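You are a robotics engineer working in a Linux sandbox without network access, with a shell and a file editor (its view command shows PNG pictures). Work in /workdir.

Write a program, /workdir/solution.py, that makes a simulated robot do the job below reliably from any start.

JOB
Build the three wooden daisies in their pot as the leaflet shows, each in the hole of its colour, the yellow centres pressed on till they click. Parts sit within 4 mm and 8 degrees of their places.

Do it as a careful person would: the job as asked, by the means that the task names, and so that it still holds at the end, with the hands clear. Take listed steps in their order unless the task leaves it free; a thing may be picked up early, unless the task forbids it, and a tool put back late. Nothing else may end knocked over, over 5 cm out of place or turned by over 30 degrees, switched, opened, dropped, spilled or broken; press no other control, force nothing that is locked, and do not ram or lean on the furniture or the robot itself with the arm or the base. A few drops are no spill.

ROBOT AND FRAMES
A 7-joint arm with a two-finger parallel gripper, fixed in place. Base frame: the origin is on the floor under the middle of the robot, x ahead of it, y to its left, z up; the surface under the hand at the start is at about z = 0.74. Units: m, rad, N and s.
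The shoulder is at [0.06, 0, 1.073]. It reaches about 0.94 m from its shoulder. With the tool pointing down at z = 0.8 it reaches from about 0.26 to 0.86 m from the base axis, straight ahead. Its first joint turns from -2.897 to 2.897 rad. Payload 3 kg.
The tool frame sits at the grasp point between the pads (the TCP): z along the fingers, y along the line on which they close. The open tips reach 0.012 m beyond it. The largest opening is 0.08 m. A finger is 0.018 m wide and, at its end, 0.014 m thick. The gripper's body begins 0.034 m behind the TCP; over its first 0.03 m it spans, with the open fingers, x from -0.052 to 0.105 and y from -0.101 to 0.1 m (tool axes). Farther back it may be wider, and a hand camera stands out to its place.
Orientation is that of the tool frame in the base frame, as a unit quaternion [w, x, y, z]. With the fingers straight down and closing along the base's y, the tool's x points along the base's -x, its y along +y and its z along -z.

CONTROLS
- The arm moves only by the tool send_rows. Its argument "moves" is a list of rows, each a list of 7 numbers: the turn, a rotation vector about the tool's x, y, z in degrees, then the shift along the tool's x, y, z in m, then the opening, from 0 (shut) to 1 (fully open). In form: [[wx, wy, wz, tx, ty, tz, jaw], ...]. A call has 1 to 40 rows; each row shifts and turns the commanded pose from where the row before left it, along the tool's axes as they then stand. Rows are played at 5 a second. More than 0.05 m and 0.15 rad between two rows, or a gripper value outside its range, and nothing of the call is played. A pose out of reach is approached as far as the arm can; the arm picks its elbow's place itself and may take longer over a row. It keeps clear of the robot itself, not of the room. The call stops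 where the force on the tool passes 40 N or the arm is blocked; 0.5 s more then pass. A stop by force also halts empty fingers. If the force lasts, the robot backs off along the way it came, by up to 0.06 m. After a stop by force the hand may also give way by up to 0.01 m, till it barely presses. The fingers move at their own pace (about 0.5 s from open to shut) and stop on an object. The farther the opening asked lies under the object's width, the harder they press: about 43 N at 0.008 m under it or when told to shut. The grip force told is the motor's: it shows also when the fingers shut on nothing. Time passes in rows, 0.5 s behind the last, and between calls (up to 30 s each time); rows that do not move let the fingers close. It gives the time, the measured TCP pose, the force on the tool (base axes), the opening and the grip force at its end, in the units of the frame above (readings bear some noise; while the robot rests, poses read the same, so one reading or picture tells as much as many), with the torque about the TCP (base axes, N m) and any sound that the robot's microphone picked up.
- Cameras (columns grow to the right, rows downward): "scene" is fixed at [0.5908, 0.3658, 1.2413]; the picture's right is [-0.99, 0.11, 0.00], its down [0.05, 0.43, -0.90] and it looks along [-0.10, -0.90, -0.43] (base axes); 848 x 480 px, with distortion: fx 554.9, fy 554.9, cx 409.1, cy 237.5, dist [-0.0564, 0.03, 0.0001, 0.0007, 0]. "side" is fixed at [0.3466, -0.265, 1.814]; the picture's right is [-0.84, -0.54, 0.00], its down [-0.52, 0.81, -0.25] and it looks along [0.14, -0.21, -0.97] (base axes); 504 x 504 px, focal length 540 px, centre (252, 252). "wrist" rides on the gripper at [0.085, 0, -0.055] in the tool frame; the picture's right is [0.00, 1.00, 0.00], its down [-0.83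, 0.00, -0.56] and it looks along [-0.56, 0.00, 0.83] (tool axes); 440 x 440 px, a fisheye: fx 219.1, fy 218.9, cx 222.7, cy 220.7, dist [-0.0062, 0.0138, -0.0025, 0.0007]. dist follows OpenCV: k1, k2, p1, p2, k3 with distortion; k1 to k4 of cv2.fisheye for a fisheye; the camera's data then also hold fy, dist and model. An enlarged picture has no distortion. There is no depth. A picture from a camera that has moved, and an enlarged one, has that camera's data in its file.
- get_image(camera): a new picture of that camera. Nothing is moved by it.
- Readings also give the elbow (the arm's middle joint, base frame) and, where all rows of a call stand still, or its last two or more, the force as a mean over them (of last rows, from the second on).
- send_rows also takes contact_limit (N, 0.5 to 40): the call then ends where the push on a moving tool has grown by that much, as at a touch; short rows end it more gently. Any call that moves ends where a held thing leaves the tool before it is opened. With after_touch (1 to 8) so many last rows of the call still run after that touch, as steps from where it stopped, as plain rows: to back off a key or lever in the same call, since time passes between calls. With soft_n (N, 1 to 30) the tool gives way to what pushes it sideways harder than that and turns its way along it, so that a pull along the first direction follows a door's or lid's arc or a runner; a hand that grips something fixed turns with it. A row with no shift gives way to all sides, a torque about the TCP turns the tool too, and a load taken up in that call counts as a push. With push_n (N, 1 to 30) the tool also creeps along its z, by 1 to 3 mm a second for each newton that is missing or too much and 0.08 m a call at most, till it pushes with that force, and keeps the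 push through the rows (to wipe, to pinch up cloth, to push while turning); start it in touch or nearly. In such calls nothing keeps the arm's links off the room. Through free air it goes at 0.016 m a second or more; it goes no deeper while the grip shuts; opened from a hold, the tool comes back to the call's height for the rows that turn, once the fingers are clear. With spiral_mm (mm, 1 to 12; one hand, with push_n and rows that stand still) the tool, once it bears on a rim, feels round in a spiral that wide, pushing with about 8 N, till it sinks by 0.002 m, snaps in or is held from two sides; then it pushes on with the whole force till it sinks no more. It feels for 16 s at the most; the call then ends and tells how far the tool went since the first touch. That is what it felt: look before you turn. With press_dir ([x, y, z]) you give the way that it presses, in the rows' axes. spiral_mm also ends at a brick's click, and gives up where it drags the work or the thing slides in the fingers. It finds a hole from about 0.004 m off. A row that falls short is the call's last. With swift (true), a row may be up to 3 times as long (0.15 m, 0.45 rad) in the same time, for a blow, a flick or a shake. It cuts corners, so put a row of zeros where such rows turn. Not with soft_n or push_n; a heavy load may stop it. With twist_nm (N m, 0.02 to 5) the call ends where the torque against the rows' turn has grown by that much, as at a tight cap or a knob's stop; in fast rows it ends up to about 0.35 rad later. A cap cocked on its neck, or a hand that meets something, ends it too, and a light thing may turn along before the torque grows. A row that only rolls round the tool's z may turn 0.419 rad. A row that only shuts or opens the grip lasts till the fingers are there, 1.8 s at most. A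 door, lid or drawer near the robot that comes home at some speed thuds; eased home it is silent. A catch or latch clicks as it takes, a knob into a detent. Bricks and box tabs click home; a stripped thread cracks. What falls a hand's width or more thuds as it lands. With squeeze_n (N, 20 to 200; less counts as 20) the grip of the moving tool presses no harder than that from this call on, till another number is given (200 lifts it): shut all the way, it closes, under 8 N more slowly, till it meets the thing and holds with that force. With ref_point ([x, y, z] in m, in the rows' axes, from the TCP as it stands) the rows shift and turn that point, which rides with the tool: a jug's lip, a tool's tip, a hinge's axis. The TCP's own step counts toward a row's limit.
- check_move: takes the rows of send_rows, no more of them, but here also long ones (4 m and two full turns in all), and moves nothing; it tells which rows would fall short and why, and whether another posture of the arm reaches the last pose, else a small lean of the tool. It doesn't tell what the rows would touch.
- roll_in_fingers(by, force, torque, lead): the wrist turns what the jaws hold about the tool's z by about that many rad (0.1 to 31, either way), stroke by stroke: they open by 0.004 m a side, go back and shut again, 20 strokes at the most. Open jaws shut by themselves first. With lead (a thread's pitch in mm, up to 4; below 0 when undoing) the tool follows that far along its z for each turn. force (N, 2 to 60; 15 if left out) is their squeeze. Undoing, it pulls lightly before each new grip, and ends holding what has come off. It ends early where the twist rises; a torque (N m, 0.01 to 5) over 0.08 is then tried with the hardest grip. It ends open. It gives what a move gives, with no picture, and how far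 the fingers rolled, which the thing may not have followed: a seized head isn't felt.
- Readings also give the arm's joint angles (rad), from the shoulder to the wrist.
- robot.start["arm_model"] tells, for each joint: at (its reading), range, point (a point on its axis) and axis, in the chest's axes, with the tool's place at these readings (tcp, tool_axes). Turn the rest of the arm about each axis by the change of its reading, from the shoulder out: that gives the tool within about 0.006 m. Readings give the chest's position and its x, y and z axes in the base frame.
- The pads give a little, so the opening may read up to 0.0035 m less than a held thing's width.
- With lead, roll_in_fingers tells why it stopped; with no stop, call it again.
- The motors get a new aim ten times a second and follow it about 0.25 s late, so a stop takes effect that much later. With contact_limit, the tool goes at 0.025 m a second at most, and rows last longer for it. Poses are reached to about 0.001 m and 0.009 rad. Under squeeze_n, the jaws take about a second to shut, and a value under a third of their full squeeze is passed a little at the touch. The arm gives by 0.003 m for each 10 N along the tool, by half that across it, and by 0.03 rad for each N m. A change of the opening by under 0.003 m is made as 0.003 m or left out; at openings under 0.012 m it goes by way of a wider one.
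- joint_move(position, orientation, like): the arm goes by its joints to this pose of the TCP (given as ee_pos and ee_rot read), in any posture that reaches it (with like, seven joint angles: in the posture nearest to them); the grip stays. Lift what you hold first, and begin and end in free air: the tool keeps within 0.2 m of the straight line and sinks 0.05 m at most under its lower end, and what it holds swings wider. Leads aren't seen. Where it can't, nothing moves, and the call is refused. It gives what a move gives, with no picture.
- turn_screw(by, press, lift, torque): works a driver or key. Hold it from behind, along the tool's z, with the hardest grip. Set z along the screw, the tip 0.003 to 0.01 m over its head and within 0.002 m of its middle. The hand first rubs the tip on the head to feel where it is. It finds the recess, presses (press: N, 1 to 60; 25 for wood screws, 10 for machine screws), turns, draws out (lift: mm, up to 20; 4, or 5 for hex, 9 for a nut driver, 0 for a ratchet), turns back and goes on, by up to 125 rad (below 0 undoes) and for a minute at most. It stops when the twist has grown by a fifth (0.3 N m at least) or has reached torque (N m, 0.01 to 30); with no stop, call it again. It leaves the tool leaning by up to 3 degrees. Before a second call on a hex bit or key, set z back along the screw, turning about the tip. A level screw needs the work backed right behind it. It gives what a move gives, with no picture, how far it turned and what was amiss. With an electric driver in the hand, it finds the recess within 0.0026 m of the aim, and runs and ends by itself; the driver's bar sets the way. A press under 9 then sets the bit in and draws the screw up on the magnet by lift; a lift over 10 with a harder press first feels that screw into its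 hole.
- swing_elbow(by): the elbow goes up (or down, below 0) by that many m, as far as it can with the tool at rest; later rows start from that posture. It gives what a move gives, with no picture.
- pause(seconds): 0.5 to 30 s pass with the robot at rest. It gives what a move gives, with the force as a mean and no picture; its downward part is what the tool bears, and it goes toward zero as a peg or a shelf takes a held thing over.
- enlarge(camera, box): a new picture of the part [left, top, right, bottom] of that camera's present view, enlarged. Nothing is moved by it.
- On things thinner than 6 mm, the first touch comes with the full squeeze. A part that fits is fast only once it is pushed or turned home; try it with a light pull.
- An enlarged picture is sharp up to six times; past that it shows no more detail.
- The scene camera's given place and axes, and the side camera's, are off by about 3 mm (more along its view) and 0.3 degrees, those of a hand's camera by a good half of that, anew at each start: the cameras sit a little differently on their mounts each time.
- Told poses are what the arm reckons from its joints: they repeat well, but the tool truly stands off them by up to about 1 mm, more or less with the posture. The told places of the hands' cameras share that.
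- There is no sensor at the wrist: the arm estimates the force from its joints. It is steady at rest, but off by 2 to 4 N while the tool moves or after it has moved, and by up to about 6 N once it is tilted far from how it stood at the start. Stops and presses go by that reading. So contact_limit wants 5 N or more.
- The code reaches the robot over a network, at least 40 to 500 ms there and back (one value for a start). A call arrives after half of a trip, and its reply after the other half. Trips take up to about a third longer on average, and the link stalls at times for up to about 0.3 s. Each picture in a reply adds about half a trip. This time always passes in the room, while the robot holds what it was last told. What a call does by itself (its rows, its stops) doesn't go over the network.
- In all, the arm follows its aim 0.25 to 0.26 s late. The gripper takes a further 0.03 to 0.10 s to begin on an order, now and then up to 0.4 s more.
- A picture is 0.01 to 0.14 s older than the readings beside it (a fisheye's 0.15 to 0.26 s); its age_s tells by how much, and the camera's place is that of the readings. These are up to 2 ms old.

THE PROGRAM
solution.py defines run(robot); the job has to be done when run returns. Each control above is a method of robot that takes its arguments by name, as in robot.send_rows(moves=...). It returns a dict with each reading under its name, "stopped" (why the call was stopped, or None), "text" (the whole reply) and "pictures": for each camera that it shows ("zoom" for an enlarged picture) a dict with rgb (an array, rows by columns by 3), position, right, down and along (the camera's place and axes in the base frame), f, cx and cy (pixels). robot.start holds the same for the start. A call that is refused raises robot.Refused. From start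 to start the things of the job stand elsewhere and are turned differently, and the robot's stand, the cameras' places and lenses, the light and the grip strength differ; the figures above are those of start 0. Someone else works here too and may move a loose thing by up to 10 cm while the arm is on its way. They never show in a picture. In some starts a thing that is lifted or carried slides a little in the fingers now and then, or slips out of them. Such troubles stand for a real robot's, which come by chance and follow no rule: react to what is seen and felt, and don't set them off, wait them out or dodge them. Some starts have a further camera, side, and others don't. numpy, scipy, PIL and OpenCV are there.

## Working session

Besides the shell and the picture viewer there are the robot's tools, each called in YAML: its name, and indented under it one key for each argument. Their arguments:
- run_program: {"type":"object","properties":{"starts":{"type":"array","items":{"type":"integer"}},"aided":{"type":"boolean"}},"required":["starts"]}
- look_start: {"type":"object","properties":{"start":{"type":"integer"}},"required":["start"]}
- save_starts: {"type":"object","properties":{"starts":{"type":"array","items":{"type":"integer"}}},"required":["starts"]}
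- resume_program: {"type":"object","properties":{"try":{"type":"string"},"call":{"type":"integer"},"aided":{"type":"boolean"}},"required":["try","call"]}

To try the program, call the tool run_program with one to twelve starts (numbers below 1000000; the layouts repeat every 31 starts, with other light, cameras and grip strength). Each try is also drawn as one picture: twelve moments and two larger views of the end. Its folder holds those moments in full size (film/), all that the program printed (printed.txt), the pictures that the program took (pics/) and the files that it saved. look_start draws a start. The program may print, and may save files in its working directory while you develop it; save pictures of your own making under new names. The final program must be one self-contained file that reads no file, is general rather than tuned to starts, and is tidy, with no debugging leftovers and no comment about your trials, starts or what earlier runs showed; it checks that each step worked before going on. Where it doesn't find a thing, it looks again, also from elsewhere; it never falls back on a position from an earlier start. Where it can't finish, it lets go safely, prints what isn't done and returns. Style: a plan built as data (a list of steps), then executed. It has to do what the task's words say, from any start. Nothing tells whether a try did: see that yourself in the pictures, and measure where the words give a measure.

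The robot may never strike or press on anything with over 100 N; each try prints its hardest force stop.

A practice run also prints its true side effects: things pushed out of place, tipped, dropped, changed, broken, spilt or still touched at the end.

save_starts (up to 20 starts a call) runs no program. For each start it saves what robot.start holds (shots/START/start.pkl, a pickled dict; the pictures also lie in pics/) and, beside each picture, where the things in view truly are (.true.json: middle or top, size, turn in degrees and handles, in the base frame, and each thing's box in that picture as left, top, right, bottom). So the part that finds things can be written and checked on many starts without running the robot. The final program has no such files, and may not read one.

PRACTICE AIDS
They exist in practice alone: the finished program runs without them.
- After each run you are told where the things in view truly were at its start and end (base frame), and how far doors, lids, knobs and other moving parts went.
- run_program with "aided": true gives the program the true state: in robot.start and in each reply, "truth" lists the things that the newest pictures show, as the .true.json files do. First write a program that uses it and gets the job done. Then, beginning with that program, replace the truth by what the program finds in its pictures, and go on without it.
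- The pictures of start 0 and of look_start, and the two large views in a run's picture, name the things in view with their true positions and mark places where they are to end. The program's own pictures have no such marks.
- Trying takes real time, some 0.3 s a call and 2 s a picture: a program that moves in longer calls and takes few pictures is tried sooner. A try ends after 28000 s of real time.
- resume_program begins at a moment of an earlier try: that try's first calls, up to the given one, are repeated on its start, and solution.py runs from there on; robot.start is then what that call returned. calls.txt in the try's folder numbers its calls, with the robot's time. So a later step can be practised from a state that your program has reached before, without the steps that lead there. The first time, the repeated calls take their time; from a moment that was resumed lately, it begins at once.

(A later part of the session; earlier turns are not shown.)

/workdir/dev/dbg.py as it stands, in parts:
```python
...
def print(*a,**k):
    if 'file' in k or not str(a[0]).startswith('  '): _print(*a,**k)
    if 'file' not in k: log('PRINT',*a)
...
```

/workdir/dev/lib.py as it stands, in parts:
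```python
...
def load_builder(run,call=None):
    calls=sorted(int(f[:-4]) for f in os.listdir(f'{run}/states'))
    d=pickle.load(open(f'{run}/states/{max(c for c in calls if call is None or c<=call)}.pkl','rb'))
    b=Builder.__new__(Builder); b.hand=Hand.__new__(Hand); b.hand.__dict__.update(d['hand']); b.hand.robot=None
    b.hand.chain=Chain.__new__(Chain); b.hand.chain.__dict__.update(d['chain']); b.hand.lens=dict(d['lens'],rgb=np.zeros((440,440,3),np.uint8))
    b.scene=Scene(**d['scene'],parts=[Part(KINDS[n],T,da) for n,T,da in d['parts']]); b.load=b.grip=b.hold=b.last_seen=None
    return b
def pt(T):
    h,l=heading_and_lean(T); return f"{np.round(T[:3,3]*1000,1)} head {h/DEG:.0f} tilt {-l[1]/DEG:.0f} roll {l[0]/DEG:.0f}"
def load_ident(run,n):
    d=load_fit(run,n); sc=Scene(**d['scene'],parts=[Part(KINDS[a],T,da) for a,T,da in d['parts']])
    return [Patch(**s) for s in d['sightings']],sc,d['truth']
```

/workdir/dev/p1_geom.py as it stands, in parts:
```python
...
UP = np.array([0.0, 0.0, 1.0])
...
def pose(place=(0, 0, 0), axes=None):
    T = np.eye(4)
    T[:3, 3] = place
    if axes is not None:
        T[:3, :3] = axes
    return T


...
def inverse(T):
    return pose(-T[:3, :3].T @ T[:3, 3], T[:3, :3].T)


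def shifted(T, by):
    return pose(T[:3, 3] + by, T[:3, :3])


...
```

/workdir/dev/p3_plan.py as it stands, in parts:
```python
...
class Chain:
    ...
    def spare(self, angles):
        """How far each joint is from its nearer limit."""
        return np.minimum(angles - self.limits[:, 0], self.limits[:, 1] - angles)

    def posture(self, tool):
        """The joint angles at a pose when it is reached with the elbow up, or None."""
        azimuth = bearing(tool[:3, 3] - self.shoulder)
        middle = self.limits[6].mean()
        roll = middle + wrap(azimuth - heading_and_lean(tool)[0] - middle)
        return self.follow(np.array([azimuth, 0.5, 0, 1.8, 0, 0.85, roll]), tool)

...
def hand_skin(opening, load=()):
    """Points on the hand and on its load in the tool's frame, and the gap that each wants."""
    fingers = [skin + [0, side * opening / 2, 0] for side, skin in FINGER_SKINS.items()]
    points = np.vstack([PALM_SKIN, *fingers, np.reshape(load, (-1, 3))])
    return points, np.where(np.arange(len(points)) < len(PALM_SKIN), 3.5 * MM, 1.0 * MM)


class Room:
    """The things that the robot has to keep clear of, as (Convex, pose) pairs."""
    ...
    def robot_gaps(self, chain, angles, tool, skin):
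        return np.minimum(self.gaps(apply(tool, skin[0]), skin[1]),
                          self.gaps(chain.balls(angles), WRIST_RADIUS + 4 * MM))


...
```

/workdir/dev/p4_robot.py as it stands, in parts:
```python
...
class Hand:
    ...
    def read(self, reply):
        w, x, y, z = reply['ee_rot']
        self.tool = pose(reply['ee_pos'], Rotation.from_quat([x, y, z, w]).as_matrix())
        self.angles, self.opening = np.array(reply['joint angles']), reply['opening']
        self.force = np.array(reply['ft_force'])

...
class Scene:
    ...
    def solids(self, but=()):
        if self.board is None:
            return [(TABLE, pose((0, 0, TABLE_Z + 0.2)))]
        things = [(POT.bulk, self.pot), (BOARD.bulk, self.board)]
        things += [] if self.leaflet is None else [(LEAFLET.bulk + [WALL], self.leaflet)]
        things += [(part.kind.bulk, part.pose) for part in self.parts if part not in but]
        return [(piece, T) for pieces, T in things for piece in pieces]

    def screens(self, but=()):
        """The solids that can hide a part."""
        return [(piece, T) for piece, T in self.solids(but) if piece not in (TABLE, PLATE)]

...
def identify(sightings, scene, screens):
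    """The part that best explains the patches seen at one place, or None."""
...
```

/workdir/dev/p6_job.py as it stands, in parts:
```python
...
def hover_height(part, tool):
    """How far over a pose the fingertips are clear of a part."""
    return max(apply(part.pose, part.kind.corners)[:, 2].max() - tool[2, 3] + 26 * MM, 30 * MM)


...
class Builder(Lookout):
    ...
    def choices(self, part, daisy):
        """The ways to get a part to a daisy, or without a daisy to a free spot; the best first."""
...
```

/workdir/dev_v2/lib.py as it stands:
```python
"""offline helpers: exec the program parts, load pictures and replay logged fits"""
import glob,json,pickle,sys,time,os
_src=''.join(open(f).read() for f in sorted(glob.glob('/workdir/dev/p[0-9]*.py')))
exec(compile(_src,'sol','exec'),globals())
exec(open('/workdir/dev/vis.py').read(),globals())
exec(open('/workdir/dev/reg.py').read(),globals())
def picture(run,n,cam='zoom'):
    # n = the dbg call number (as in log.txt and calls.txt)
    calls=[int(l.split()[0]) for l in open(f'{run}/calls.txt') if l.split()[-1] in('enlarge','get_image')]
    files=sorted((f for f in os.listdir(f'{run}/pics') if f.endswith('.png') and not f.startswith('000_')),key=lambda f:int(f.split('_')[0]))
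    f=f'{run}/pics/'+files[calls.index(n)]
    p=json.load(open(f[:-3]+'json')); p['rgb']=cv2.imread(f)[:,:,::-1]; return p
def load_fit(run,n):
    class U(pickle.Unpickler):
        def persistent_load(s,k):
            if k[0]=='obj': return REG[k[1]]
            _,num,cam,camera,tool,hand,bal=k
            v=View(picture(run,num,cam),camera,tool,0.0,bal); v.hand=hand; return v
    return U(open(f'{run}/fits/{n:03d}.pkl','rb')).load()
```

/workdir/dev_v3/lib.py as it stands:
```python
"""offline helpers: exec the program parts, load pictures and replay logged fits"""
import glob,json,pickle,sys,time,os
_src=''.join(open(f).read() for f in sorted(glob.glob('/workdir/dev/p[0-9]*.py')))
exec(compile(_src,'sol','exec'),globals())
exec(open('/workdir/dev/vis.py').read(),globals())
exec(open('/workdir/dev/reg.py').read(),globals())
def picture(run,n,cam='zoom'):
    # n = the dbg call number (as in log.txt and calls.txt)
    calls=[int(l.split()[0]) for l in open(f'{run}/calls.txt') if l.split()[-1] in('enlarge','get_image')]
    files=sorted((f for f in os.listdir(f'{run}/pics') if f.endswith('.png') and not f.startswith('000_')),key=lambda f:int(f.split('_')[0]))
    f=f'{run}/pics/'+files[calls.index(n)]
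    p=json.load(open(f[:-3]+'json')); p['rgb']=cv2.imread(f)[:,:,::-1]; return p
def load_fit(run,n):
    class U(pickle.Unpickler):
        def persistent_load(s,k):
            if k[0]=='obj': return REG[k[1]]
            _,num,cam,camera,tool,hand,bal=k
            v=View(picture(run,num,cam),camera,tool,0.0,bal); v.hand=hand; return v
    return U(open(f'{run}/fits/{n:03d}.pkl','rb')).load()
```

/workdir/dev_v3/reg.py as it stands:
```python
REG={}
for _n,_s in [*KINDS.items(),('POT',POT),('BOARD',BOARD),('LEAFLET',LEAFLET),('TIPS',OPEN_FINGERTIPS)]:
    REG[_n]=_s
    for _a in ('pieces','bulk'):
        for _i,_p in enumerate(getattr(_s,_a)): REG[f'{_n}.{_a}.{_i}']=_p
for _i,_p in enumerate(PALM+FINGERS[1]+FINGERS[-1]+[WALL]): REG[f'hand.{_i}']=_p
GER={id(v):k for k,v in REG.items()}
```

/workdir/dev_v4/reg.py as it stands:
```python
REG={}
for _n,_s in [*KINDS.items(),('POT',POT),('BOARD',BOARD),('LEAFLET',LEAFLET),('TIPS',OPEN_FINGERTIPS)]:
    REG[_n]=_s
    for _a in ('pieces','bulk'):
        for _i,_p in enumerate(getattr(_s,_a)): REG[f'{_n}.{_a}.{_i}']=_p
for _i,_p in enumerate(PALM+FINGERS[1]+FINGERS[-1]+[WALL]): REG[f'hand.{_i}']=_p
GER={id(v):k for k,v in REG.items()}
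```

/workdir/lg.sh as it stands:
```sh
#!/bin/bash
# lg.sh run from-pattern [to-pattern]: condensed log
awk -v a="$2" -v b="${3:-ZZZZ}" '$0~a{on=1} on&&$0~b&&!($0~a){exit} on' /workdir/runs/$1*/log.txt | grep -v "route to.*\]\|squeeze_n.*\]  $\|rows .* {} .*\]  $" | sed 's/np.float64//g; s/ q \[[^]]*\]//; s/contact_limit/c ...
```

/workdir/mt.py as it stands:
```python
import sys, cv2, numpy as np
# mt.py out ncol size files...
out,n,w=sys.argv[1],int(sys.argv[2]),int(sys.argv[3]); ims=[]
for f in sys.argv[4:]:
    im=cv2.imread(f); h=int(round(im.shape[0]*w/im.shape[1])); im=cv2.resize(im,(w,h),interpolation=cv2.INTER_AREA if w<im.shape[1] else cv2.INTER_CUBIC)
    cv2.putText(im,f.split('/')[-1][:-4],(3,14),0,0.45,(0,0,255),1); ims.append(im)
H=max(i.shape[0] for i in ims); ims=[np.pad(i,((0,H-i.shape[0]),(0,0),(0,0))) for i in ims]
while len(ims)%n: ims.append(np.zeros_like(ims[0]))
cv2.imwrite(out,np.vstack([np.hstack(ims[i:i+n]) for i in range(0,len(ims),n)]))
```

```bash
cd /workdir && W=230 ./lg.sh 021_start17 "SABOTAGE drop" | head -60 | grep -n "choices\|route\|PRINT\|identify" | head -30; echo ------; W=230 ./lg.sh 021_start18 "SABOTAGE drop" | grep "choices\|route\|PRINT\|identify\|rows\|fit#" | sed -n 1,40p
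```

```text
3:[ 671 c337] PRINT mount the small white bloom of the pink daisy: the arm stopped on its way: the held thing left the tool
7:[ 681 c344] identify white 1 at [-89.51 58.38 8. ] area 785 len 33 -> small white bloom 0.3s
9:[ 682 c344] choices small white bloom [-89.73 59.29 3.72] 4 [(4.8, -15, 0), (5.4, -15, 0), (10.7, -15, 1), (11.3, -15, 1)] 0.7s
10:[ 693 c348] PRINT mount the small white bloom of the pink daisy: no small white bloom can be reached
13:[ 701 c355] identify white 2 at [-89.31 58.09 8. ] area 842 len 36 -> small white bloom 0.7s
15:[ 702 c355] choices small white bloom [-89.45 59.66 3.69] 4 [(4.9, -15, 0), (5.5, -15, 0), (10.8, -15, 1), (11.4, -15, 1)] 0.7s
16:[ 710 c359] PRINT mount the small white bloom of the pink daisy: no small white bloom can be reached
19:[ 718 c366] identify white 2 at [-89.35 58.4 8. ] area 837 len 35 -> small white bloom 0.6s
21:[ 719 c366] choices small white bloom [-89.41 59.78 3.69] 4 [(4.9, -15, 0), (5.5, -15, 0), (10.8, -15, 1), (11.4, -15, 1)] 1.3s
22:[ 728 c370] PRINT mount the small white bloom of the pink daisy: no small white bloom can be reached
25:[ 735 c377] identify white 2 at [-89.42 58.59 8. ] area 850 len 35 -> small white bloom 0.5s
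27:[ 736 c377] choices small white bloom [-89.42 59.79 3.71] 4 [(4.9, -15, 0), (5.5, -15, 0), (10.8, -15, 1), (11.4, -15, 1)] 0.7s
28:[ 745 c381] PRINT mount the small white bloom of the pink daisy: no small white bloom can be reached
31:[ 753 c388] identify white 2 at [-89.14 58.42 8. ] area 842 len 34 -> small white bloom 0.5s
33:[ 754 c388] choices small white bloom [-89.32 59.64 3.74] 4 [(4.9, -15, 0), (5.5, -15, 0), (10.8, -15, 1), (11.4, -15, 1)] 0.7s
34:[ 762 c392] PRINT mount the small white bloom of the pink daisy: no small white bloom can be reached
37:[ 770 c399] identify white 2 at [-89.22 58.16 8. ] area 864 len 37 -> small white bloom 0.6s
39:[ 771 c399] choices small white bloom [-89.42 59.65 3.74] 4 [(4.9, -15, 0), (5.5, -15, 0), (10.8, -15, 1), (11.4, -15, 1)] 0.7s
40:[ 779 c403] PRINT mount the small white bloom of the pink daisy: no small white bloom can be reached
43:[ 788 c410] identify white 2 at [-89.04 58.13 8. ] area 837 len 36 -> small white bloom 0.6s
45:[ 789 c410] choices small white bloom [-89.4 59.73 3.74] 4 [(4.9, -15, 0), (5.5, -15, 0), (10.8, -15, 1), (11.4, -15, 1)] 0.7s
46:[ 797 c414] PRINT mount the small white bloom of the pink daisy: no small white bloom can be reached
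49:[ 799 c416] PRINT Not done: mount the small white bloom of the pink daisy; mount the small pink bloom of the white daisy; mount the yellow centre of the blue daisy; press the yellow centre of the blue daisy; mount the yellow centr
------
[ 481 c281] PRINT mount the large blue bloom of the blue daisy: the arm stopped on its way: the held thing left the tool
[ 496 c298] fit#77 refit large blue bloom n=3 score 0.75 [ 342.3 -475.7 804.5] lean 0.3 spin 8.2 moved [ 0.13 -0.18 0.12] [ 0.05 0.03 -0.03] err [-0.77 -0.66 -0.48] (yaw 8.0 tilt 0)
[ 496 c298] fit#78 refit large blue bloom n=3 score 0.75 [ 342.2 -475.7 804.7] lean 0.0 spin 8.2 moved [-0.18 -0.09 -0.2 ] [-0. -0. -0.02] err [-0.8 -0.66 -0.28] (yaw 8.0 tilt 0)
[ 496 c298] identify blue 3 at [ 13.55 -73.12 64. ] area 2266 len 57 -> large blue bloom 0.5s
[ 497 c298] choices large blue bloom [ 12.63 -70.98 62.8 ] 7 [(2.0, 7, 0), (2.1, 15, 0), (2.6, 7, 0), (2.7, 15, 0)] 1.2s
[ 501 c301] fit#80 refit large blue bloom n=1 score 0.68 [ 342.5 -476.1 804.7] lean 0.2 spin 8.2 moved [ 0.32 -0.47 -0.02] [-0.14 -0.13 0. ] err [-0.49 -1.11 -0.3 ] (yaw 8.0 tilt 0)
[ 501 c301] fit#81 refit large blue bloom n=1 score 0.69 [ 342.4 -476. 804.8] lean 0.0 spin 8.3 moved [ 0.05 -0.02 -0.12] [-0. -0. 0.04] err [-0.63 -1.04 -0.2 ] (yaw 8.0 tilt 0)
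[ 505 c303] rows 6 {'cl': 6} -> [ 341.3 -475.3 837.7] F [-1.5, 0.9, 0.4] open 0.0616 0.4 stopped in row 5: the force on the tool changed by as much as was asked; the commanded pose now lies on the row's line, as far along as the t
[ 505 c303] PRINT mount the large blue bloom of the blue daisy: the fingers touched something over the large blue bloom
[ 522 c317] fit#82 refit large blue bloom n=3 score 0.75 [ 342.4 -475.7 804.6] lean 0.4 spin 8.2 moved [-0.06 -0.24 -0.24] [ 0.05 0.1 -0.04] err [-0.69 -0.7 -0.42] (yaw 8.0 tilt 0)
[ 522 c317] fit#83 refit large blue bloom n=3 score 0.75 [ 342.3 -475.7 804.7] lean 0.0 spin 8.2 moved [-0.18 -0.1 -0.18] [-0. -0. -0.02] err [-0.72 -0.71 -0.26] (yaw 8.0 tilt 0)
[ 522 c317] identify blue 3 at [ 13.27 -72.96 64. ] area 2268 len 57 -> large blue bloom 0.6s
[ 523 c317] choices large blue bloom [ 12.61 -70.89 62.82] 7 [(2.1, 7, 0), (2.2, 15, 0), (2.6, 7, 0), (2.7, 15, 0)] 1.2s
[ 527 c320] fit#85 refit large blue bloom n=1 score 0.68 [ 342.6 -476.1 804.7] lean 0.2 spin 8.3 moved [ 0.34 -0.42 -0.07] [-0.13 -0.19 0.05] err [-0.41 -1.11 -0.33] (yaw 8.0 tilt 0)
[ 527 c320] fit#86 refit large blue bloom n=1 score 0.68 [ 342.4 -476. 804.8] lean 0.0 spin 8.3 moved [ 0.07 -0.04 -0.14] [-0. -0. 0.] err [-0.56 -1.04 -0.21] (yaw 8.0 tilt 0)
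[ 531 c322] rows 5 {'cl': 6} -> [ 341.3 -476. 836.9] F [-0.3, 1.1, 0.6] open 0.0616 0.2 stopped in row 5: the force on the tool changed by as much as was asked; the commanded pose now lies on the row's line, as far along as the to
[ 531 c322] PRINT mount the large blue bloom of the blue daisy: the fingers touched something over the large blue bloom
[ 550 c336] fit#87 refit large blue bloom n=3 score 0.76 [ 342.3 -475.7 804.6] lean 0.4 spin 8.2 moved [-0.07 -0.06 0.07] [-0.06 0.06 -0.01] err [-0.73 -0.68 -0.44] (yaw 8.0 tilt 0)
[ 550 c336] fit#88 refit large blue bloom n=3 score 0.75 [ 342.2 -475.7 804.7] lean 0.0 spin 8.2 moved [-0.18 -0.07 -0.2 ] [-0. -0. -0.02] err [-0.76 -0.67 -0.27] (yaw 8.0 tilt 0)
[ 550 c336] identify blue 3 at [ 13.24 -72.94 64. ] area 2286 len 56 -> large blue bloom 0.5s
[ 551 c336] choices large blue bloom [ 12.61 -70.94 62.8 ] 7 [(2.1, 7, 0), (2.2, 15, 0), (2.6, 7, 0), (2.7, 15, 0)] 1.1s
[ 555 c339] fit#90 refit large blue bloom n=1 score 0.68 [ 342.5 -476.2 804.7] lean 0.2 spin 8.2 moved [ 0.23 -0.49 -0.03] [-0.16 -0.14 -0. ] err [-0.55 -1.15 -0.3 ] (yaw 8.0 tilt 0)
[ 555 c339] fit#91 refit large blue bloom n=1 score 0.68 [ 342.3 -476.1 804.8] lean 0.0 spin 8.3 moved [ 0.05 -0.02 -0.11] [-0. -0. 0.02] err [-0.69 -1.07 -0.19] (yaw 8.0 tilt 0)
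[ 560 c341] rows 5 {'cl': 6} -> [ 341.2 -476. 837.4] F [-2.7, 1.3, 3.3] open 0.0616 0.3 stopped in row 5: the force on the tool changed by as much as was asked; the commanded pose now lies on the row's line, as far along as the to
[ 560 c341] PRINT mount the large blue bloom of the blue daisy: the fingers touched something over the large blue bloom
[ 577 c355] fit#92 refit large blue bloom n=3 score 0.76 [ 342.4 -475.8 804.4] lean 0.4 spin 8.3 moved [-0.02 -0.24 -0.1 ] [ 0.05 0.04 -0.04] err [-0.7 -0.83 -0.6 ] (yaw 8.0 tilt 0)
[ 578 c355] fit#93 refit large blue bloom n=3 score 0.75 [ 342.3 -475.8 804.6] lean 0.0 spin 8.2 moved [-0.24 -0.12 -0.29] [-0. -0. -0.02] err [-0.73 -0.83 -0.36] (yaw 8.0 tilt 0)
[ 578 c355] identify blue 3 at [ 13.6 -72.94 64. ] area 2275 len 57 -> large blue bloom 0.5s
[ 579 c355] choices large blue bloom [ 12.7 -70.81 62.71] 7 [(2.2, 7, 0), (2.2, 15, 0), (2.7, 7, 0), (2.8, 15, 0)] 1.0s
[ 582 c358] fit#95 refit large blue bloom n=1 score 0.67 [ 342.6 -476.2 804.6] lean 0.2 spin 8.2 moved [ 0.35 -0.35 -0.01] [-0.15 -0.15 0. ] err [-0.4 -1.16 -0.37] (yaw 8.0 tilt 0)
[ 582 c358] fit#96 refit large blue bloom n=1 score 0.67 [ 342.4 -476.1 804.8] lean 0.0 spin 8.3 moved [ 0.1 -0.05 -0.17] [-0. -0. 0.02] err [-0.56 -1.08 -0.24] (yaw 8.0 tilt 0)
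[ 586 c360] rows 5 {'cl': 6} -> [ 341. -475.9 837.6] F [-1.7, 1.6, 1.8] open 0.0616 0.6 stopped in row 5: the force on the tool changed by as much as was asked; the commanded pose now lies on the row's line, as far along as the to
[ 586 c360] PRINT mount the large blue bloom of the blue daisy: the fingers touched something over the large blue bloom
[ 603 c374] fit#97 refit large blue bloom n=3 score 0.76 [ 342.2 -475.8 804.4] lean 0.4 spin 8.3 moved [-0. -0.24 -0.1 ] [ 0.02 0.02 -0.04] err [-0.8 -0.8 -0.55] (yaw 8.0 tilt 0)
[ 603 c374] fit#98 refit large blue bloom n=3 score 0.76 [ 342.2 -475.8 804.7] lean 0.0 spin 8.2 moved [-0.21 -0.1 -0.27] [-0. -0. -0.01] err [-0.82 -0.79 -0.34] (yaw 8.0 tilt 0)
[ 603 c374] identify blue 3 at [ 13.71 -72.96 64. ] area 2288 len 57 -> large blue bloom 0.6s
[ 604 c374] choices large blue bloom [ 12.74 -70.9 62.73] 7 [(2.1, 7, 0), (2.2, 15, 0), (2.6, 7, 0), (2.8, 15, 0)] 1.2s
[ 608 c377] fit#100 refit large blue bloom n=1 score 0.68 [ 342.8 -476.1 804.7] lean 0.2 spin 8.3 moved [ 0.6 -0.34 0.06] [-0.14 -0.18 0.03] err [-0.24 -1.11 -0.28] (yaw 8.0 tilt 0)
[ 608 c377] fit#101 refit large blue bloom n=1 score 0.68 [ 342.6 -476. 804.8] lean 0.0 spin 8.3 moved [ 0.03 -0.02 -0.1 ] [-0. -0. 0.01] err [-0.39 -1.03 -0.17] (yaw 8.0 tilt 0)
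[ 612 c379] rows 5 {'cl': 6} -> [ 341.9 -476.1 837.7] F [-1.3, 0.2, -0.2] open 0.0616 0.3 stopped in row 5: the force on the tool changed by as much as was asked; the commanded pose now lies on the row's line, as far along as the 
```

```bash
cd /workdir && grep -n "c34[4-8]\]" runs/021_start17/log.txt | cut -c1-220; cat > t_r.py <<'E'
exec(open('dev/lib.py').read())
run='runs/021_start17'
b=load_builder(run,415)
print([ (p.kind.name,p.daisy) for p in b.scene.parts])
s,sc,truth=load_ident(run,int(sys.argv[1]))
part=identify(s,sc,sc.screens()); sc.parts.append(part); b.scene=sc
ch=b.choices(part,'pink')
print('pot',sc.pot[:3,3],'hand',pt(b.hand.tool))
for c in ch:
    tool=part.pose@inverse(c.grasp.hold); goal=shifted(tool,hover_height(part,tool)*UP)
    room=Room(sc.solids()); skin=hand_skin(c.grasp.opening)
    print(pt(goal),c.grasp.opening, b.hand.chain.posture(goal))
    for dz in np.arange(0,0.2,0.01):
        T=shifted(goal,dz*UP); q=b.hand.chain.posture(T)
        print(round(dz,2), None if q is None else (round(room.robot_gaps(b.hand.chain,q,T,skin).min()*1000,1), np.round(b.hand.chain.spare(q).min(),2)),end='; ')
    print()
E
grep -n "ident#" runs/021_start17/log.txt | tail -3
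```

```text
377:[  681 c344]   fit#100 refit small white bloom n=1 score 0.78 [708.7 157.9 747. ] lean 0.1 spin 33.1 moved [ 0.01  0.01 -0.03] [ 0.05 -0.02 -0.  ] err [-0.35 -1.09 -1.96] (true yaw -12.0 tilt 0)
378:[  681 c344]   fit#101 refit small white bloom n=1 score 0.76 [707.7 157.9 748.6] lean 0.6 spin 33.0 moved [-0.06 -0.05 -0.06] [ 0.05  0.64 -0.09] err [-1.24 -1.11 -0.39] (true yaw -12.0 tilt 0)
379:[  681 c344]   fit#102 refit small white bloom n=1 score 0.76 [707.9 157.9 748.4] lean 0.0 spin 33.1 moved [ 0.21  0.04 -0.28] [-0.    0.    0.08] err [-1.07 -1.1  -0.65] (true yaw -12.0 tilt 0)
380:[  681 c344] identify white 1 at [-89.51  58.38   8.  ] area 785 len 33 -> small white bloom 0.3s
381:[  681 c344]   ident#103
382:[  682 c344]  choices small white bloom [-89.73  59.29   3.72] 4 [(4.8, -15, 0), (5.4, -15, 0), (10.7, -15, 1), (11.3, -15, 1)] 0.7s
383:[  683 c345]     rows 1 {'squeeze_n': 36} -> [582.7  46.3 893.1] F [0.8, -1.3, 0.1] open 0.0439 0.0 q [-0.12  0.18  0.2   2.43  0.4   0.36 -1.09]  
384:[  685 c345]   route to [708.  158.1 794.6] head 56 tilt -15 roll 0 None None 1.7s
385:[  686 c346]     rows 1 {'squeeze_n': 36} -> [582.7  46.2 893.1] F [0.8, -1.1, 0.2] open 0.0391 0.1 q [-0.12  0.18  0.2   2.43  0.4   0.36 -1.09]  
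386:[  687 c346]   route to [708.  158.1 794.6] head 56 tilt -15 roll 0 None None 1.4s
387:[  688 c347]     rows 1 {'squeeze_n': 36} -> [582.7  46.3 893.1] F [0.8, -1.1, 0.2] open 0.0439 0.1 q [-0.12  0.18  0.2   2.43  0.4   0.36 -1.09]  
388:[  690 c347]   route to [708.  158.1 794.6] head 56 tilt -15 roll 0 None None 1.6s
389:[  691 c348]     rows 1 {'squeeze_n': 36} -> [582.7  46.2 893.1] F [0.8, -1.2, 0.2] open 0.0391 0.1 q [-0.12  0.18  0.2   2.43  0.4   0.36 -1.09]  
390:[  693 c348]   route to [708.  158.1 794.6] head 56 tilt -15 roll 0 None None 1.7s
391:[  693 c348] PRINT mount the small white bloom of the pink daisy: no small white bloom can be reached
457:[  753 c388]   ident#115
476:[  770 c399]   ident#118
495:[  788 c410]   ident#121
```

```bash
cd /workdir && python3 t_r.py 121
```

```text
[('small pink bloom', None), ('yellow centre', None), ('yellow centre', None), ('yellow centre', None), ('blue stem', 'blue'), ('pink stem', 'pink'), ('white stem', 'white'), ('leaf sleeve', 'blue'), ('leaf sleeve', 'pink'), ('leaf sleeve', 'white'), ('large blue bloom', 'blue'), ('large pink bloom', 'pink'), ('large white bloom', 'white')]
pot [0.6295 0.0694 0.8046] hand [694.4 142.6 956.5] head 48 tilt -14 roll 0
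[708.5 157.7 794.6] head 56 tilt -15 roll -0 0.0437 [ 0.3276  0.8398 -0.0639  1.5063 -0.14    1.0039 -0.6034]
0.0 (np.float64(3.0), np.float64(0.89)); 0.01 (np.float64(3.0), np.float64(0.91)); 0.02 (np.float64(-0.1), np.float64(0.93)); 0.03 (np.float64(-7.1), np.float64(0.94)); 0.04 (np.float64(-5.6), np.float64(0.96)); 0.05 (np.float64(-6.7), np.float64(0.96)); 0.06 (np.float64(-1.1), np.float64(0.96)); 0.07 (np.float64(6.9), np.float64(0.96)); 0.08 (np.float64(8.0), np.float64(0.96)); 0.09 (np.float64(8.0), np.float64(0.96)); 0.1 (np.float64(8.0), np.float64(0.96)); 0.11 (np.float64(8.0), np.float64(0.95)); 0.12 (np.float64(8.0), np.float64(0.95)); 0.13 (np.float64(8.0), np.float64(0.94)); 0.14 (np.float64(8.0), np.float64(0.93)); 0.15 (np.float64(8.0), np.float64(0.93)); 0.16 (np.float64(8.0), np.float64(0.92)); 0.17 (np.float64(8.0), np.float64(0.91)); 0.18 (np.float64(8.0), np.float64(0.9)); 0.19 (np.float64(8.0), np.float64(0.89)); 
[708.5 157.7 794.6] head 56 tilt -15 roll -0 0.0393 [ 0.3276  0.8398 -0.0639  1.5063 -0.14    1.0039 -0.6034]
0.0 (np.float64(3.0), np.float64(0.89)); 0.01 (np.float64(3.0), np.float64(0.91)); 0.02 (np.float64(-0.1), np.float64(0.93)); 0.03 (np.float64(-7.1), np.float64(0.94)); 0.04 (np.float64(-5.6), np.float64(0.96)); 0.05 (np.float64(-6.7), np.float64(0.96)); 0.06 (np.float64(-1.1), np.float64(0.96)); 0.07 (np.float64(6.9), np.float64(0.96)); 0.08 (np.float64(8.0), np.float64(0.96)); 0.09 (np.float64(8.0), np.float64(0.96)); 0.1 (np.float64(8.0), np.float64(0.96)); 0.11 (np.float64(8.0), np.float64(0.95)); 0.12 (np.float64(8.0), np.float64(0.95)); 0.13 (np.float64(8.0), np.float64(0.94)); 0.14 (np.float64(8.0), np.float64(0.93)); 0.15 (np.float64(8.0), np.float64(0.93)); 0.16 (np.float64(8.0), np.float64(0.92)); 0.17 (np.float64(8.0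), np.float64(0.91)); 0.18 (np.float64(8.0), np.float64(0.9)); 0.19 (np.float64(8.0), np.float64(0.89)); 
[708.5 157.7 794.6] head 56 tilt -15 roll -0 0.0437 [ 0.3276  0.8398 -0.0639  1.5063 -0.14    1.0039 -0.6034]
0.0 (np.float64(3.0), np.float64(0.89)); 0.01 (np.float64(3.0), np.float64(0.91)); 0.02 (np.float64(-0.1), np.float64(0.93)); 0.03 (np.float64(-7.1), np.float64(0.94)); 0.04 (np.float64(-5.6), np.float64(0.96)); 0.05 (np.float64(-6.7), np.float64(0.96)); 0.06 (np.float64(-1.1), np.float64(0.96)); 0.07 (np.float64(6.9), np.float64(0.96)); 0.08 (np.float64(8.0), np.float64(0.96)); 0.09 (np.float64(8.0), np.float64(0.96)); 0.1 (np.float64(8.0), np.float64(0.96)); 0.11 (np.float64(8.0), np.float64(0.95)); 0.12 (np.float64(8.0), np.float64(0.95)); 0.13 (np.float64(8.0), np.float64(0.94)); 0.14 (np.float64(8.0), np.float64(0.93)); 0.15 (np.float64(8.0), np.float64(0.93)); 0.16 (np.float64(8.0), np.float64(0.92)); 0.17 (np.float64(8.0), np.float64(0.91)); 0.18 (np.float64(8.0), np.float64(0.9)); 0.19 (np.float64(8.0), np.float64(0.89)); 
[708.5 157.7 794.6] head 56 tilt -15 roll -0 0.0393 [ 0.3276  0.8398 -0.0639  1.5063 -0.14    1.0039 -0.6034]
0.0 (np.float64(3.0), np.float64(0.89)); 0.01 (np.float64(3.0), np.float64(0.91)); 0.02 (np.float64(-0.1), np.float64(0.93)); 0.03 (np.float64(-7.1), np.float64(0.94)); 0.04 (np.float64(-5.6), np.float64(0.96)); 0.05 (np.float64(-6.7), np.float64(0.96)); 0.06 (np.float64(-1.1), np.float64(0.96)); 0.07 (np.float64(6.9), np.float64(0.96)); 0.08 (np.float64(8.0), np.float64(0.96)); 0.09 (np.float64(8.0), np.float64(0.96)); 0.1 (np.float64(8.0), np.float64(0.96)); 0.11 (np.float64(8.0), np.float64(0.95)); 0.12 (np.float64(8.0), np.float64(0.95)); 0.13 (np.float64(8.0), np.float64(0.94)); 0.14 (np.float64(8.0), np.float64(0.93));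 0.15 (np.float64(8.0), np.float64(0.93)); 0.16 (np.float64(8.0), np.float64(0.92)); 0.17 (np.float64(8.0), np.float64(0.91)); 0.18 (np.float64(8.0), np.float64(0.9)); 0.19 (np.float64(8.0), np.float64(0.89)); 
```

```bash
cd /workdir && cat runs/021_start13/printed.txt | grep -v "^  " | cut -c1-150 | head -8; grep -n "identify\|pic#" runs/021_start13/log.txt | tail -22 | cut -c1-160; ls runs/021_start13 runs/021_start13/film
```

```text
SABOTAGE spin 7
mount the large blue bloom of the blue daisy: the large blue bloom is not where it was
SABOTAGE drop large blue bloom [ 0.67 -0.    0.89]
mount the large blue bloom of the blue daisy: the arm stopped on its way: the held thing left the tool
SABOTAGE drop large white bloom [0.63 0.08 0.97]
mount the large white bloom of the white daisy: the arm stopped on its way: the held thing left the tool
mount the large white bloom of the white daisy: no large white bloom can be found
mount the large white bloom of the white daisy: no large white bloom can be found
423:[  719 c372] identify white 2 at [  5.83 -61.33  64.  ] area 421 len 37 -> None 3.6s
424:[  719 c372]   pic#102
463:[  784 c412] identify white 1 at [ -3.82 -50.77  64.  ] area 1163 len 47 -> None 1.9s
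464:[  784 c412]   pic#103
471:[  800 c422] identify white 1 at [-273.77 -304.8     8.  ] area 563 len 43 -> None 2.1s
472:[  800 c422]   pic#104
505:[  854 c458] identify white 2 at [  5.71 -61.16  64.  ] area 419 len 37 -> None 3.5s
506:[  854 c458]   pic#105
513:[  867 c465] identify white 1 at [-274.9  -305.67    8.  ] area 792 len 50 -> None 1.6s
514:[  867 c465]   pic#106
547:[  922 c502] identify white 1 at [ -3.82 -51.23  64.  ] area 1177 len 46 -> None 1.9s
548:[  922 c502]   pic#107
575:[  966 c530] identify white 1 at [ 127.02 -366.5     8.  ] area 335 len 30 -> None 1.6s
576:[  966 c530]   pic#108
589:[  988 c544] identify white 2 at [  5.87 -61.23  64.  ] area 414 len 37 -> None 3.7s
590:[  988 c544]   pic#109
624:[ 1045 c582] identify white 1 at [ 219.5  -183.42    8.  ] area 302 len 24 -> None 1.8s
625:[ 1045 c582]   pic#110
632:[ 1061 c590] identify white 2 at [  5.72 -61.36  64.  ] area 425 len 37 -> None 4.0s
633:[ 1061 c590]   pic#111
660:[ 1111 c618] identify white 1 at [ 126.55 -366.51    8.  ] area 387 len 35 -> None 2.0s
661:[ 1111 c618]   pic#112
runs/021_start13:
calls.txt
film
film.png
fits
log.txt
pics
printed.txt
scene.pkl
solution.py
states

runs/021_start13/film:
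00_0s.png
01_35s.png
02_93s.png
03_133s.png
04_188s.png
05_261s.png
06_406s.png
07_560s.png
08_694s.png
09_816s.png
10_1009s.png
11_1170s.png
```

```bash
cd /workdir && sed -n 95,355p dev/p1_geom.py
```

```text
        self.hull = ConvexHull(np.asarray(corners, float) * MM)
        self.corners = self.hull.points[self.hull.vertices]
        first = np.unique(self.hull.equations.round(5) + 0.0, axis=0, return_index=True)[1]
        self.planes = self.hull.equations[first]
        self.low, self.high = self.corners.min(0), self.corners.max(0)
        self.colour = colour

    def heights(self, points):
        return points @ self.planes[:, :3].T + self.planes[:, 3]

    def distance(self, points):
        """Signed distance, a little too small off the corners."""
        return self.heights(points).max(-1)

    def hides(self, eye, points, slack):
        """Which sight lines from the eye to the points pass deeper than slack through it."""
        a, b = self.heights(eye) + slack, self.heights(points) + slack
        cross = a / np.where(np.abs(a - b) < 1e-12, 1e-12, a - b)
        enter = np.where(a > 0, np.where(b > 0, 2.0, cross), 0.0).max(1)
        leave = np.where((a <= 0) & (b > 0), cross, 1.0).min(1)
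        return enter < leave

    def edges(self, spacing):
        """Rows of point, tangent and the normals of the two faces, along all edges."""
        rows, normals = [], self.hull.equations[:, :3]
        for i, neighbours in enumerate(self.hull.neighbors):
            for k, j in enumerate(neighbours):
                if j > i and normals[i] @ normals[j] < 0.99999:
                    a, b = self.hull.points[np.delete(self.hull.simplices[i], k)]
                    count = round(np.linalg.norm(b - a) / spacing + 0.1) or int(spacing > 2 * MM)
                    rows += [(a + (b - a) * (n + 0.5) / count, unit(b - a), normals[i], normals[j])
                             for n in range(count)]
        return np.array(rows)

    def skin(self, spacing):
        """Points all over the surface."""
        points = [self.corners]
        for a, b, c in self.hull.points[self.hull.simplices]:
            count = int(max(np.linalg.norm([b - a, c - a, c - b], axis=1)) / spacing * 2) + 1
            u, v = (m.ravel() / count for m in np.mgrid[:count + 1, :count + 1])
            points.append((a + np.outer(u, b - a) + np.outer(v, c - a))[u + v <= 1])
        points = np.vstack(points)
        first = np.unique((points / spacing).round(), axis=0, return_index=True)[1]
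        return points[np.union1d(first, np.arange(len(self.corners)))]


def block(xs, ys, zs, colour=None):
    return Convex(list(itertools.product(xs, ys, zs)), colour)


def turned(profile, colour=None, at=(0, 0), sides=32):
    """A solid of revolution from (radius, z) pairs."""
    return Convex(np.vstack([circle(r, z, sides) for r, z in profile]) + [*at, 0], colour)


def rod(radius, z0, z1, at=(0, 0)):
    """A coarse prism round a cylinder."""
    return turned([(radius * 1.035, z0), (radius * 1.035, z1)], at=at, sides=12)


def rim(radius, z, colour, at=(0, 0), facing=1, hole=False):
    """The edge of a disc or of a hole on a level face, in the rows of Convex.edges."""
    out = circle(1.0, 0.0, int(np.clip(8 * radius, 28, 120)))
    points = (out * radius + [*at, z]) * MM
    return np.stack([points, np.cross(UP, out), np.tile(facing * UP, (len(out), 1)),
                     -out if hole else out], 1), colour


class Shape:
    """What a thing looks like (pieces, rims) and the room that it takes (bulk)."""

    def __init__(self, pieces, rims=(), bulk=None, spacing=1.2 * MM):
        self.pieces, self.bulk = pieces, bulk or pieces
        groups = []
        for piece in pieces:
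            rows = piece.edges(spacing)
            for other in pieces:
                if other is not piece:
                    rows = rows[other.distance(rows[:, 0]) > 0.02 * MM]
            groups.append((rows, piece.colour))
        solid = sum(len(rows) for rows, _ in groups)
        groups += rims
        self.edges = np.concatenate([rows for rows, _ in groups])
        self.colours = np.array([colour or 'any' for rows, colour in groups for _ in rows])
        self.is_rim = np.arange(len(self.edges)) >= solid
        self.corners = np.vstack([piece.corners for piece in pieces] or [self.edges[:, 0]])
        self.middle = (self.corners.min(0) + self.corners.max(0)) / 2
        self.radius = np.linalg.norm(self.corners - self.middle, axis=1).max()


# ---------------------------------------------------------------- the kit, in mm

class Grip:
    """Where the pads can take a part.

    They are width apart and turned from the part's frame by one of the spins.  They touch it
    over the heights span, on lines that run along its axis and lie so far to the side.  The
    fingertips keep a gap from the floor.
    """

    def __init__(self, width, span, spins=(0,), lines=(0,), gap=1.8, cost=0.0):
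        self.width, self.gap, self.cost = width * MM, gap * MM, cost
        self.span, self.lines = np.multiply(span, MM), np.multiply(lines, MM)
        self.spins, self.middle = np.multiply(spins, DEG), self.span.mean() * UP


class Kind(Shape):
    """A loose part.  Its frame has z along its axis and the origin under its foot.

    order: how many times it repeats round the axis (0: round).  rests: the leans in which it
    can be set down, each with the tips from which it still falls into that lean (degrees).
    """

    def __init__(self, name, colour, order, pieces, rims, bulk, grips, rests):
        self.is_stem = name.endswith('stem')
        super().__init__(pieces, rims, bulk, (2.5 if self.is_stem else 1.2) * MM)
        self.name, self.colour, self.order = name, colour, order
        self.grips, self.rests = grips, rests
        self.height = self.corners[:, 2].max()
        self.skin = np.vstack([piece.skin(4 * MM) for piece in bulk])

    def spins(self):
        """The turns about the axis after which it looks the same."""
        return np.linspace(0, 2 * np.pi, self.order or 24, endpoint=False)


def stem(colour, length, tip):
    neck = length - tip
    pieces = [turned([(3.2, 0), (4, 0.8), (4, neck - 0.1), (3.9, neck)], 'green'),
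              turned([(2.5, neck + 0.05), (2.5, length - 0.8), (1.7, length)], colour)]
    grips = [Grip(8, (top - 18, top), gap=1.1, cost=4.0 * (top < neck))
             for top in np.linspace(neck, 18, 2 + neck // 40)]
    kind = Kind(f'{colour} stem', 'green', 0, pieces, [], [rod(4, 0, neck), rod(2.5, neck, length)],
                grips + [Grip(5, (length - 16, length), gap=1.1, cost=5.0)], {90: (0,)})
    kind.neck = neck * MM
    kind.colours[kind.edges[:, 0, 2] > (length - 0.5) * MM] = 'any'
    return kind


def petals(count, half_outline, z0, z1, colour):
    flat = [(x, side * y) for x, y in half_outline for side in (1, -1)]
    corners = np.array([(x, y, z) for x, y in flat for z in (z0, z1)])
    return [Convex(corners @ turn(UP * 2 * np.pi * k / count).T, colour) for k in range(count)]


def large_bloom(colour):
    pieces = petals(10, [(0, 1.0), (20.8, 5.85), (25.3, 4.2), (27, 0)], 6.2, 14, colour)
    pieces.append(turned([(8, 0), (8, 6.2)], 'green'))
    rims = [rim(2.9, 14, colour, hole=True), rim(2.9, 0, 'green', facing=-1, hole=True)]
    return Kind(f'large {colour} bloom', colour, 10, pieces, rims, [rod(26.5, 6, 14), rod(8, 0, 6)],
                [Grip(51.4, (6, 14), lines=(-4.5, 4.5))], {0: (0, 13, 26)})


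def small_bloom(colour):
    pieces = petals(8, [(0, 1.1), (13.6, 4.75), (16.8, 3.45), (18, 0)], 0, 8, colour)
    rims = [rim(2.9, 8, colour, hole=True), rim(2.9, 0, colour, facing=-1, hole=True)]
    return Kind(f'small {colour} bloom', colour, 8, pieces, rims, [rod(17.5, 0, 8)],
                [Grip(33.7, (0, 8), spins=(22.5,), lines=(-3.5, 3.5))], {0: (0, 13, 26)})


def sleeve():
    root, along = np.array([7.0, 0, 5.0]), np.array([20.3, 0, 16.0])
    across, face = np.array([0, 6.4, 0]), 0.9 * np.cross(unit(along), [0, 1, 0])
    leaf = np.array([root + t * along + side * abs(np.sin(np.pi * t)) ** 0.87 * across + skin * face
                     for t in np.linspace(0, 1, 11) for side in (1, -1) for skin in (1, -1)])
    leaves = [Convex(leaf, 'green'), Convex(leaf * [-1, -1, 1], 'green')]
    tube = turned([(7.6, 0), (8, 0.4), (8, 25.6), (7.6, 26)], 'green')
    rims = [rim(4.5, 25.3, 'green', hole=True), rim(4.5, 0.7, 'green', facing=-1, hole=True)]
    by_tube = Grip(16, (11, 26), spins=range(-80, 100, 10))
    by_leaves = Grip(55.8, (17.5, 24.5), spins=(90,), cost=4.0)
    return Kind('leaf sleeve', 'green', 2, [tube] + leaves, rims, [rod(8, 0, 26)] + leaves,
                [by_tube, by_leaves], {0: (0, 9, 18), 90: (0,)})


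def centre():
    dome = turned([(8.55, 0), (9, 1), (9, 8.8), (7.4, 12.3), (4, 14.4), (0.1, 15)], 'yellow')
    rims = [rim(2.7, 0.7, 'yellow', facing=-1, hole=True)]
    return Kind('yellow centre', 'yellow', 0, [dome], rims,
                [turned([(9.3, 0), (9.3, 10), (4, 15)], sides=12)],
                [Grip(18, (1, 9))], {0: (0, 13, 26), 90: (0,)})


KINDS = {kind.name: kind for kind in (
    stem('blue', 102, 23), stem('pink', 130, 31), stem('white', 160, 31), sleeve(),
    large_bloom('blue'), large_bloom('pink'), large_bloom('white'),
    small_bloom('white'), small_bloom('pink'), centre())}

# The pot's frame lies in the middle of its top, with the white hole toward y.
HOLES = {colour: 40 * level(angle * DEG)[:2]
         for colour, angle in (('white', 90), ('pink', 210), ('blue', 330))}
LEAF_SPINS = {'blue': 0.0, 'pink': 60 * DEG, 'white': 120 * DEG}
HOLE_DEPTH = 24 * MM
POT_HEIGHT, POT_TOP_RADIUS = 56 * MM, 62 * MM
POT = Shape([], [rim(12.5, 0.3, colour, at) for colour, at in HOLES.items()]
            + [rim(4.5, 0.3, colour, at, hole=True) for colour, at in HOLES.items()]
            + [rim(59, 0, 'white', hole=True)],
            [turned([(66.5, -56), (66.5, -3), (63.5, 0)], sides=24)])

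# The board's frame lies in the middle of its top, with the rack toward -x and y.
BOARD_THICKNESS, RAIL_HEIGHT = 9 * MM, 6 * MM
POT_ON_BOARD = pose((0, -20 * MM, POT_HEIGHT))
RACK_SEATS = [np.array([x, 100, 4]) * MM for x in (-290, -220, -150)]
TABLE = block((-1200, 1200), (-500, 600), (-200, -9))
PLATE = block((-410, 410), (-170, 170), (-9, 0))
RACK = block((-308, -132), (85, 115), (0, 24))
RAILS = [block((x - 13.5, x + 13.5), (-38, 8), (0, 5.5)) for x in (160, 245)]
BOARD = Shape([PLATE, RACK], spacing=10 * MM, bulk=(
    [TABLE, PLATE, RACK] + [rod(3.5, 0, 12, (x, -10)) for x in (-290, -220, -150)]
    + [rod(2, 0, 12, (x, 85)) for x in (145, 235, 325)] + RAILS))

# The leaflet's frame lies on the table, under the middle of its lower edge.
LEAFLET_TOP = np.array([0, 148, 257])
SHEET = Convex([[x, y, 0] + k * LEAFLET_TOP for x in (-210, 210) for y in (0, 3) for k in (0, 1)],
               'white')
LEAFLET = Shape([SHEET], spacing=8 * MM,
                bulk=[SHEET, block((-210, 210), (0, 150), (0, 3))])
WALL = Convex(list(itertools.product((-900, 900), (175, 400), (0, 900))))


# ---------------------------------------------------------------- the hand, in mm

TIP_Z = 12.2 * MM
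PAD_Z, PAD_HALF = 3.4 * MM, 8.8 * MM
FULL_OPENING = 0.08
CAMERA_CORNERS = [(95, -48.5), (75, -62), (86, -79), (106, -65.5)]
PALM = [block((-21, 21), (-104, 104), (-100, -35)),
        block((-30, 30), (-90, 108), (-135, -100)),
        rod(45, -250, -100),
        block((-52, -30), (-18, 18), (-80, -42)),
        Convex([(x, y, z) for x, z in CAMERA_CORNERS for y in (-13, 13)]),
        Convex([(x, y, z + dz) for x, z in ((82, -70), (22, -94)) for y in (-6, 6) for dz in (-6, 6)])]
FINGERS = {side: [block((-8.9, 8.9), (0, side * 15), (-5.6, 12.2)),
                  Convex([(sx * x, side * y, z) for sx in (-1, 1) for x, y, z in (
                      (9, 8.5, -5.6), (9, 19, -5.6), (10.5, 26.5, -24), (10.5, 26.5, -37),
                      (10.5, 12, -37))])] for side in (1, -1)}


def finger_marks(side):
    """The edges of an open fingertip that the hand camera sees."""
    rows = []
    for ends in (((8.75, 40.5, 10.15), (8.75, 53, 10.15)), ((8.75, 49.55, 8), (8.75, 49.55, -4.5)),
                 ((8.75, 53.85, 9), (8.75, 54.3, -4.5)), ((8, 48.15, -5.25), (-8, 48.15, -5.25)),
                 ((-8.75, 40.5, -5.05), (-8.75, 47.5, -5.05))):
        a, b = np.array(ends) * [MM, side * MM, MM]
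        rows += [(a + t * (b - a), unit(b - a), (1, 0, 0), (0, side, 1))
                 for t in np.linspace(0, 1, 16)]
    return np.array(rows, float), None


OPEN_FINGERTIPS = Shape([], [finger_marks(1), finger_marks(-1)])


def hand_solids(tool, opening):
    """The parts of the hand that can hide something, each with its pose."""
    return [(PALM[0], tool)] + [(piece, tool @ pose((0, side * opening / 2, 0)))
                                for side, pieces in FINGERS.items() for piece in pieces]


def tool_axes(heading, tilt=0.0):
    """The fingers point down, the camera looks toward the heading, and a tilt lowers it."""
    return turn(heading * UP) @ turn([0, -tilt, 0]) @ np.diag([-1.0, 1.0, -1.0])
```

```bash
cd /workdir && python3 mt.py /tmp/a.png 2 600 runs/021_start13/fits/102.jpg runs/021_start13/fits/103.jpg runs/021_start13/film/11_1170s.png
```

```text
(no output)
```

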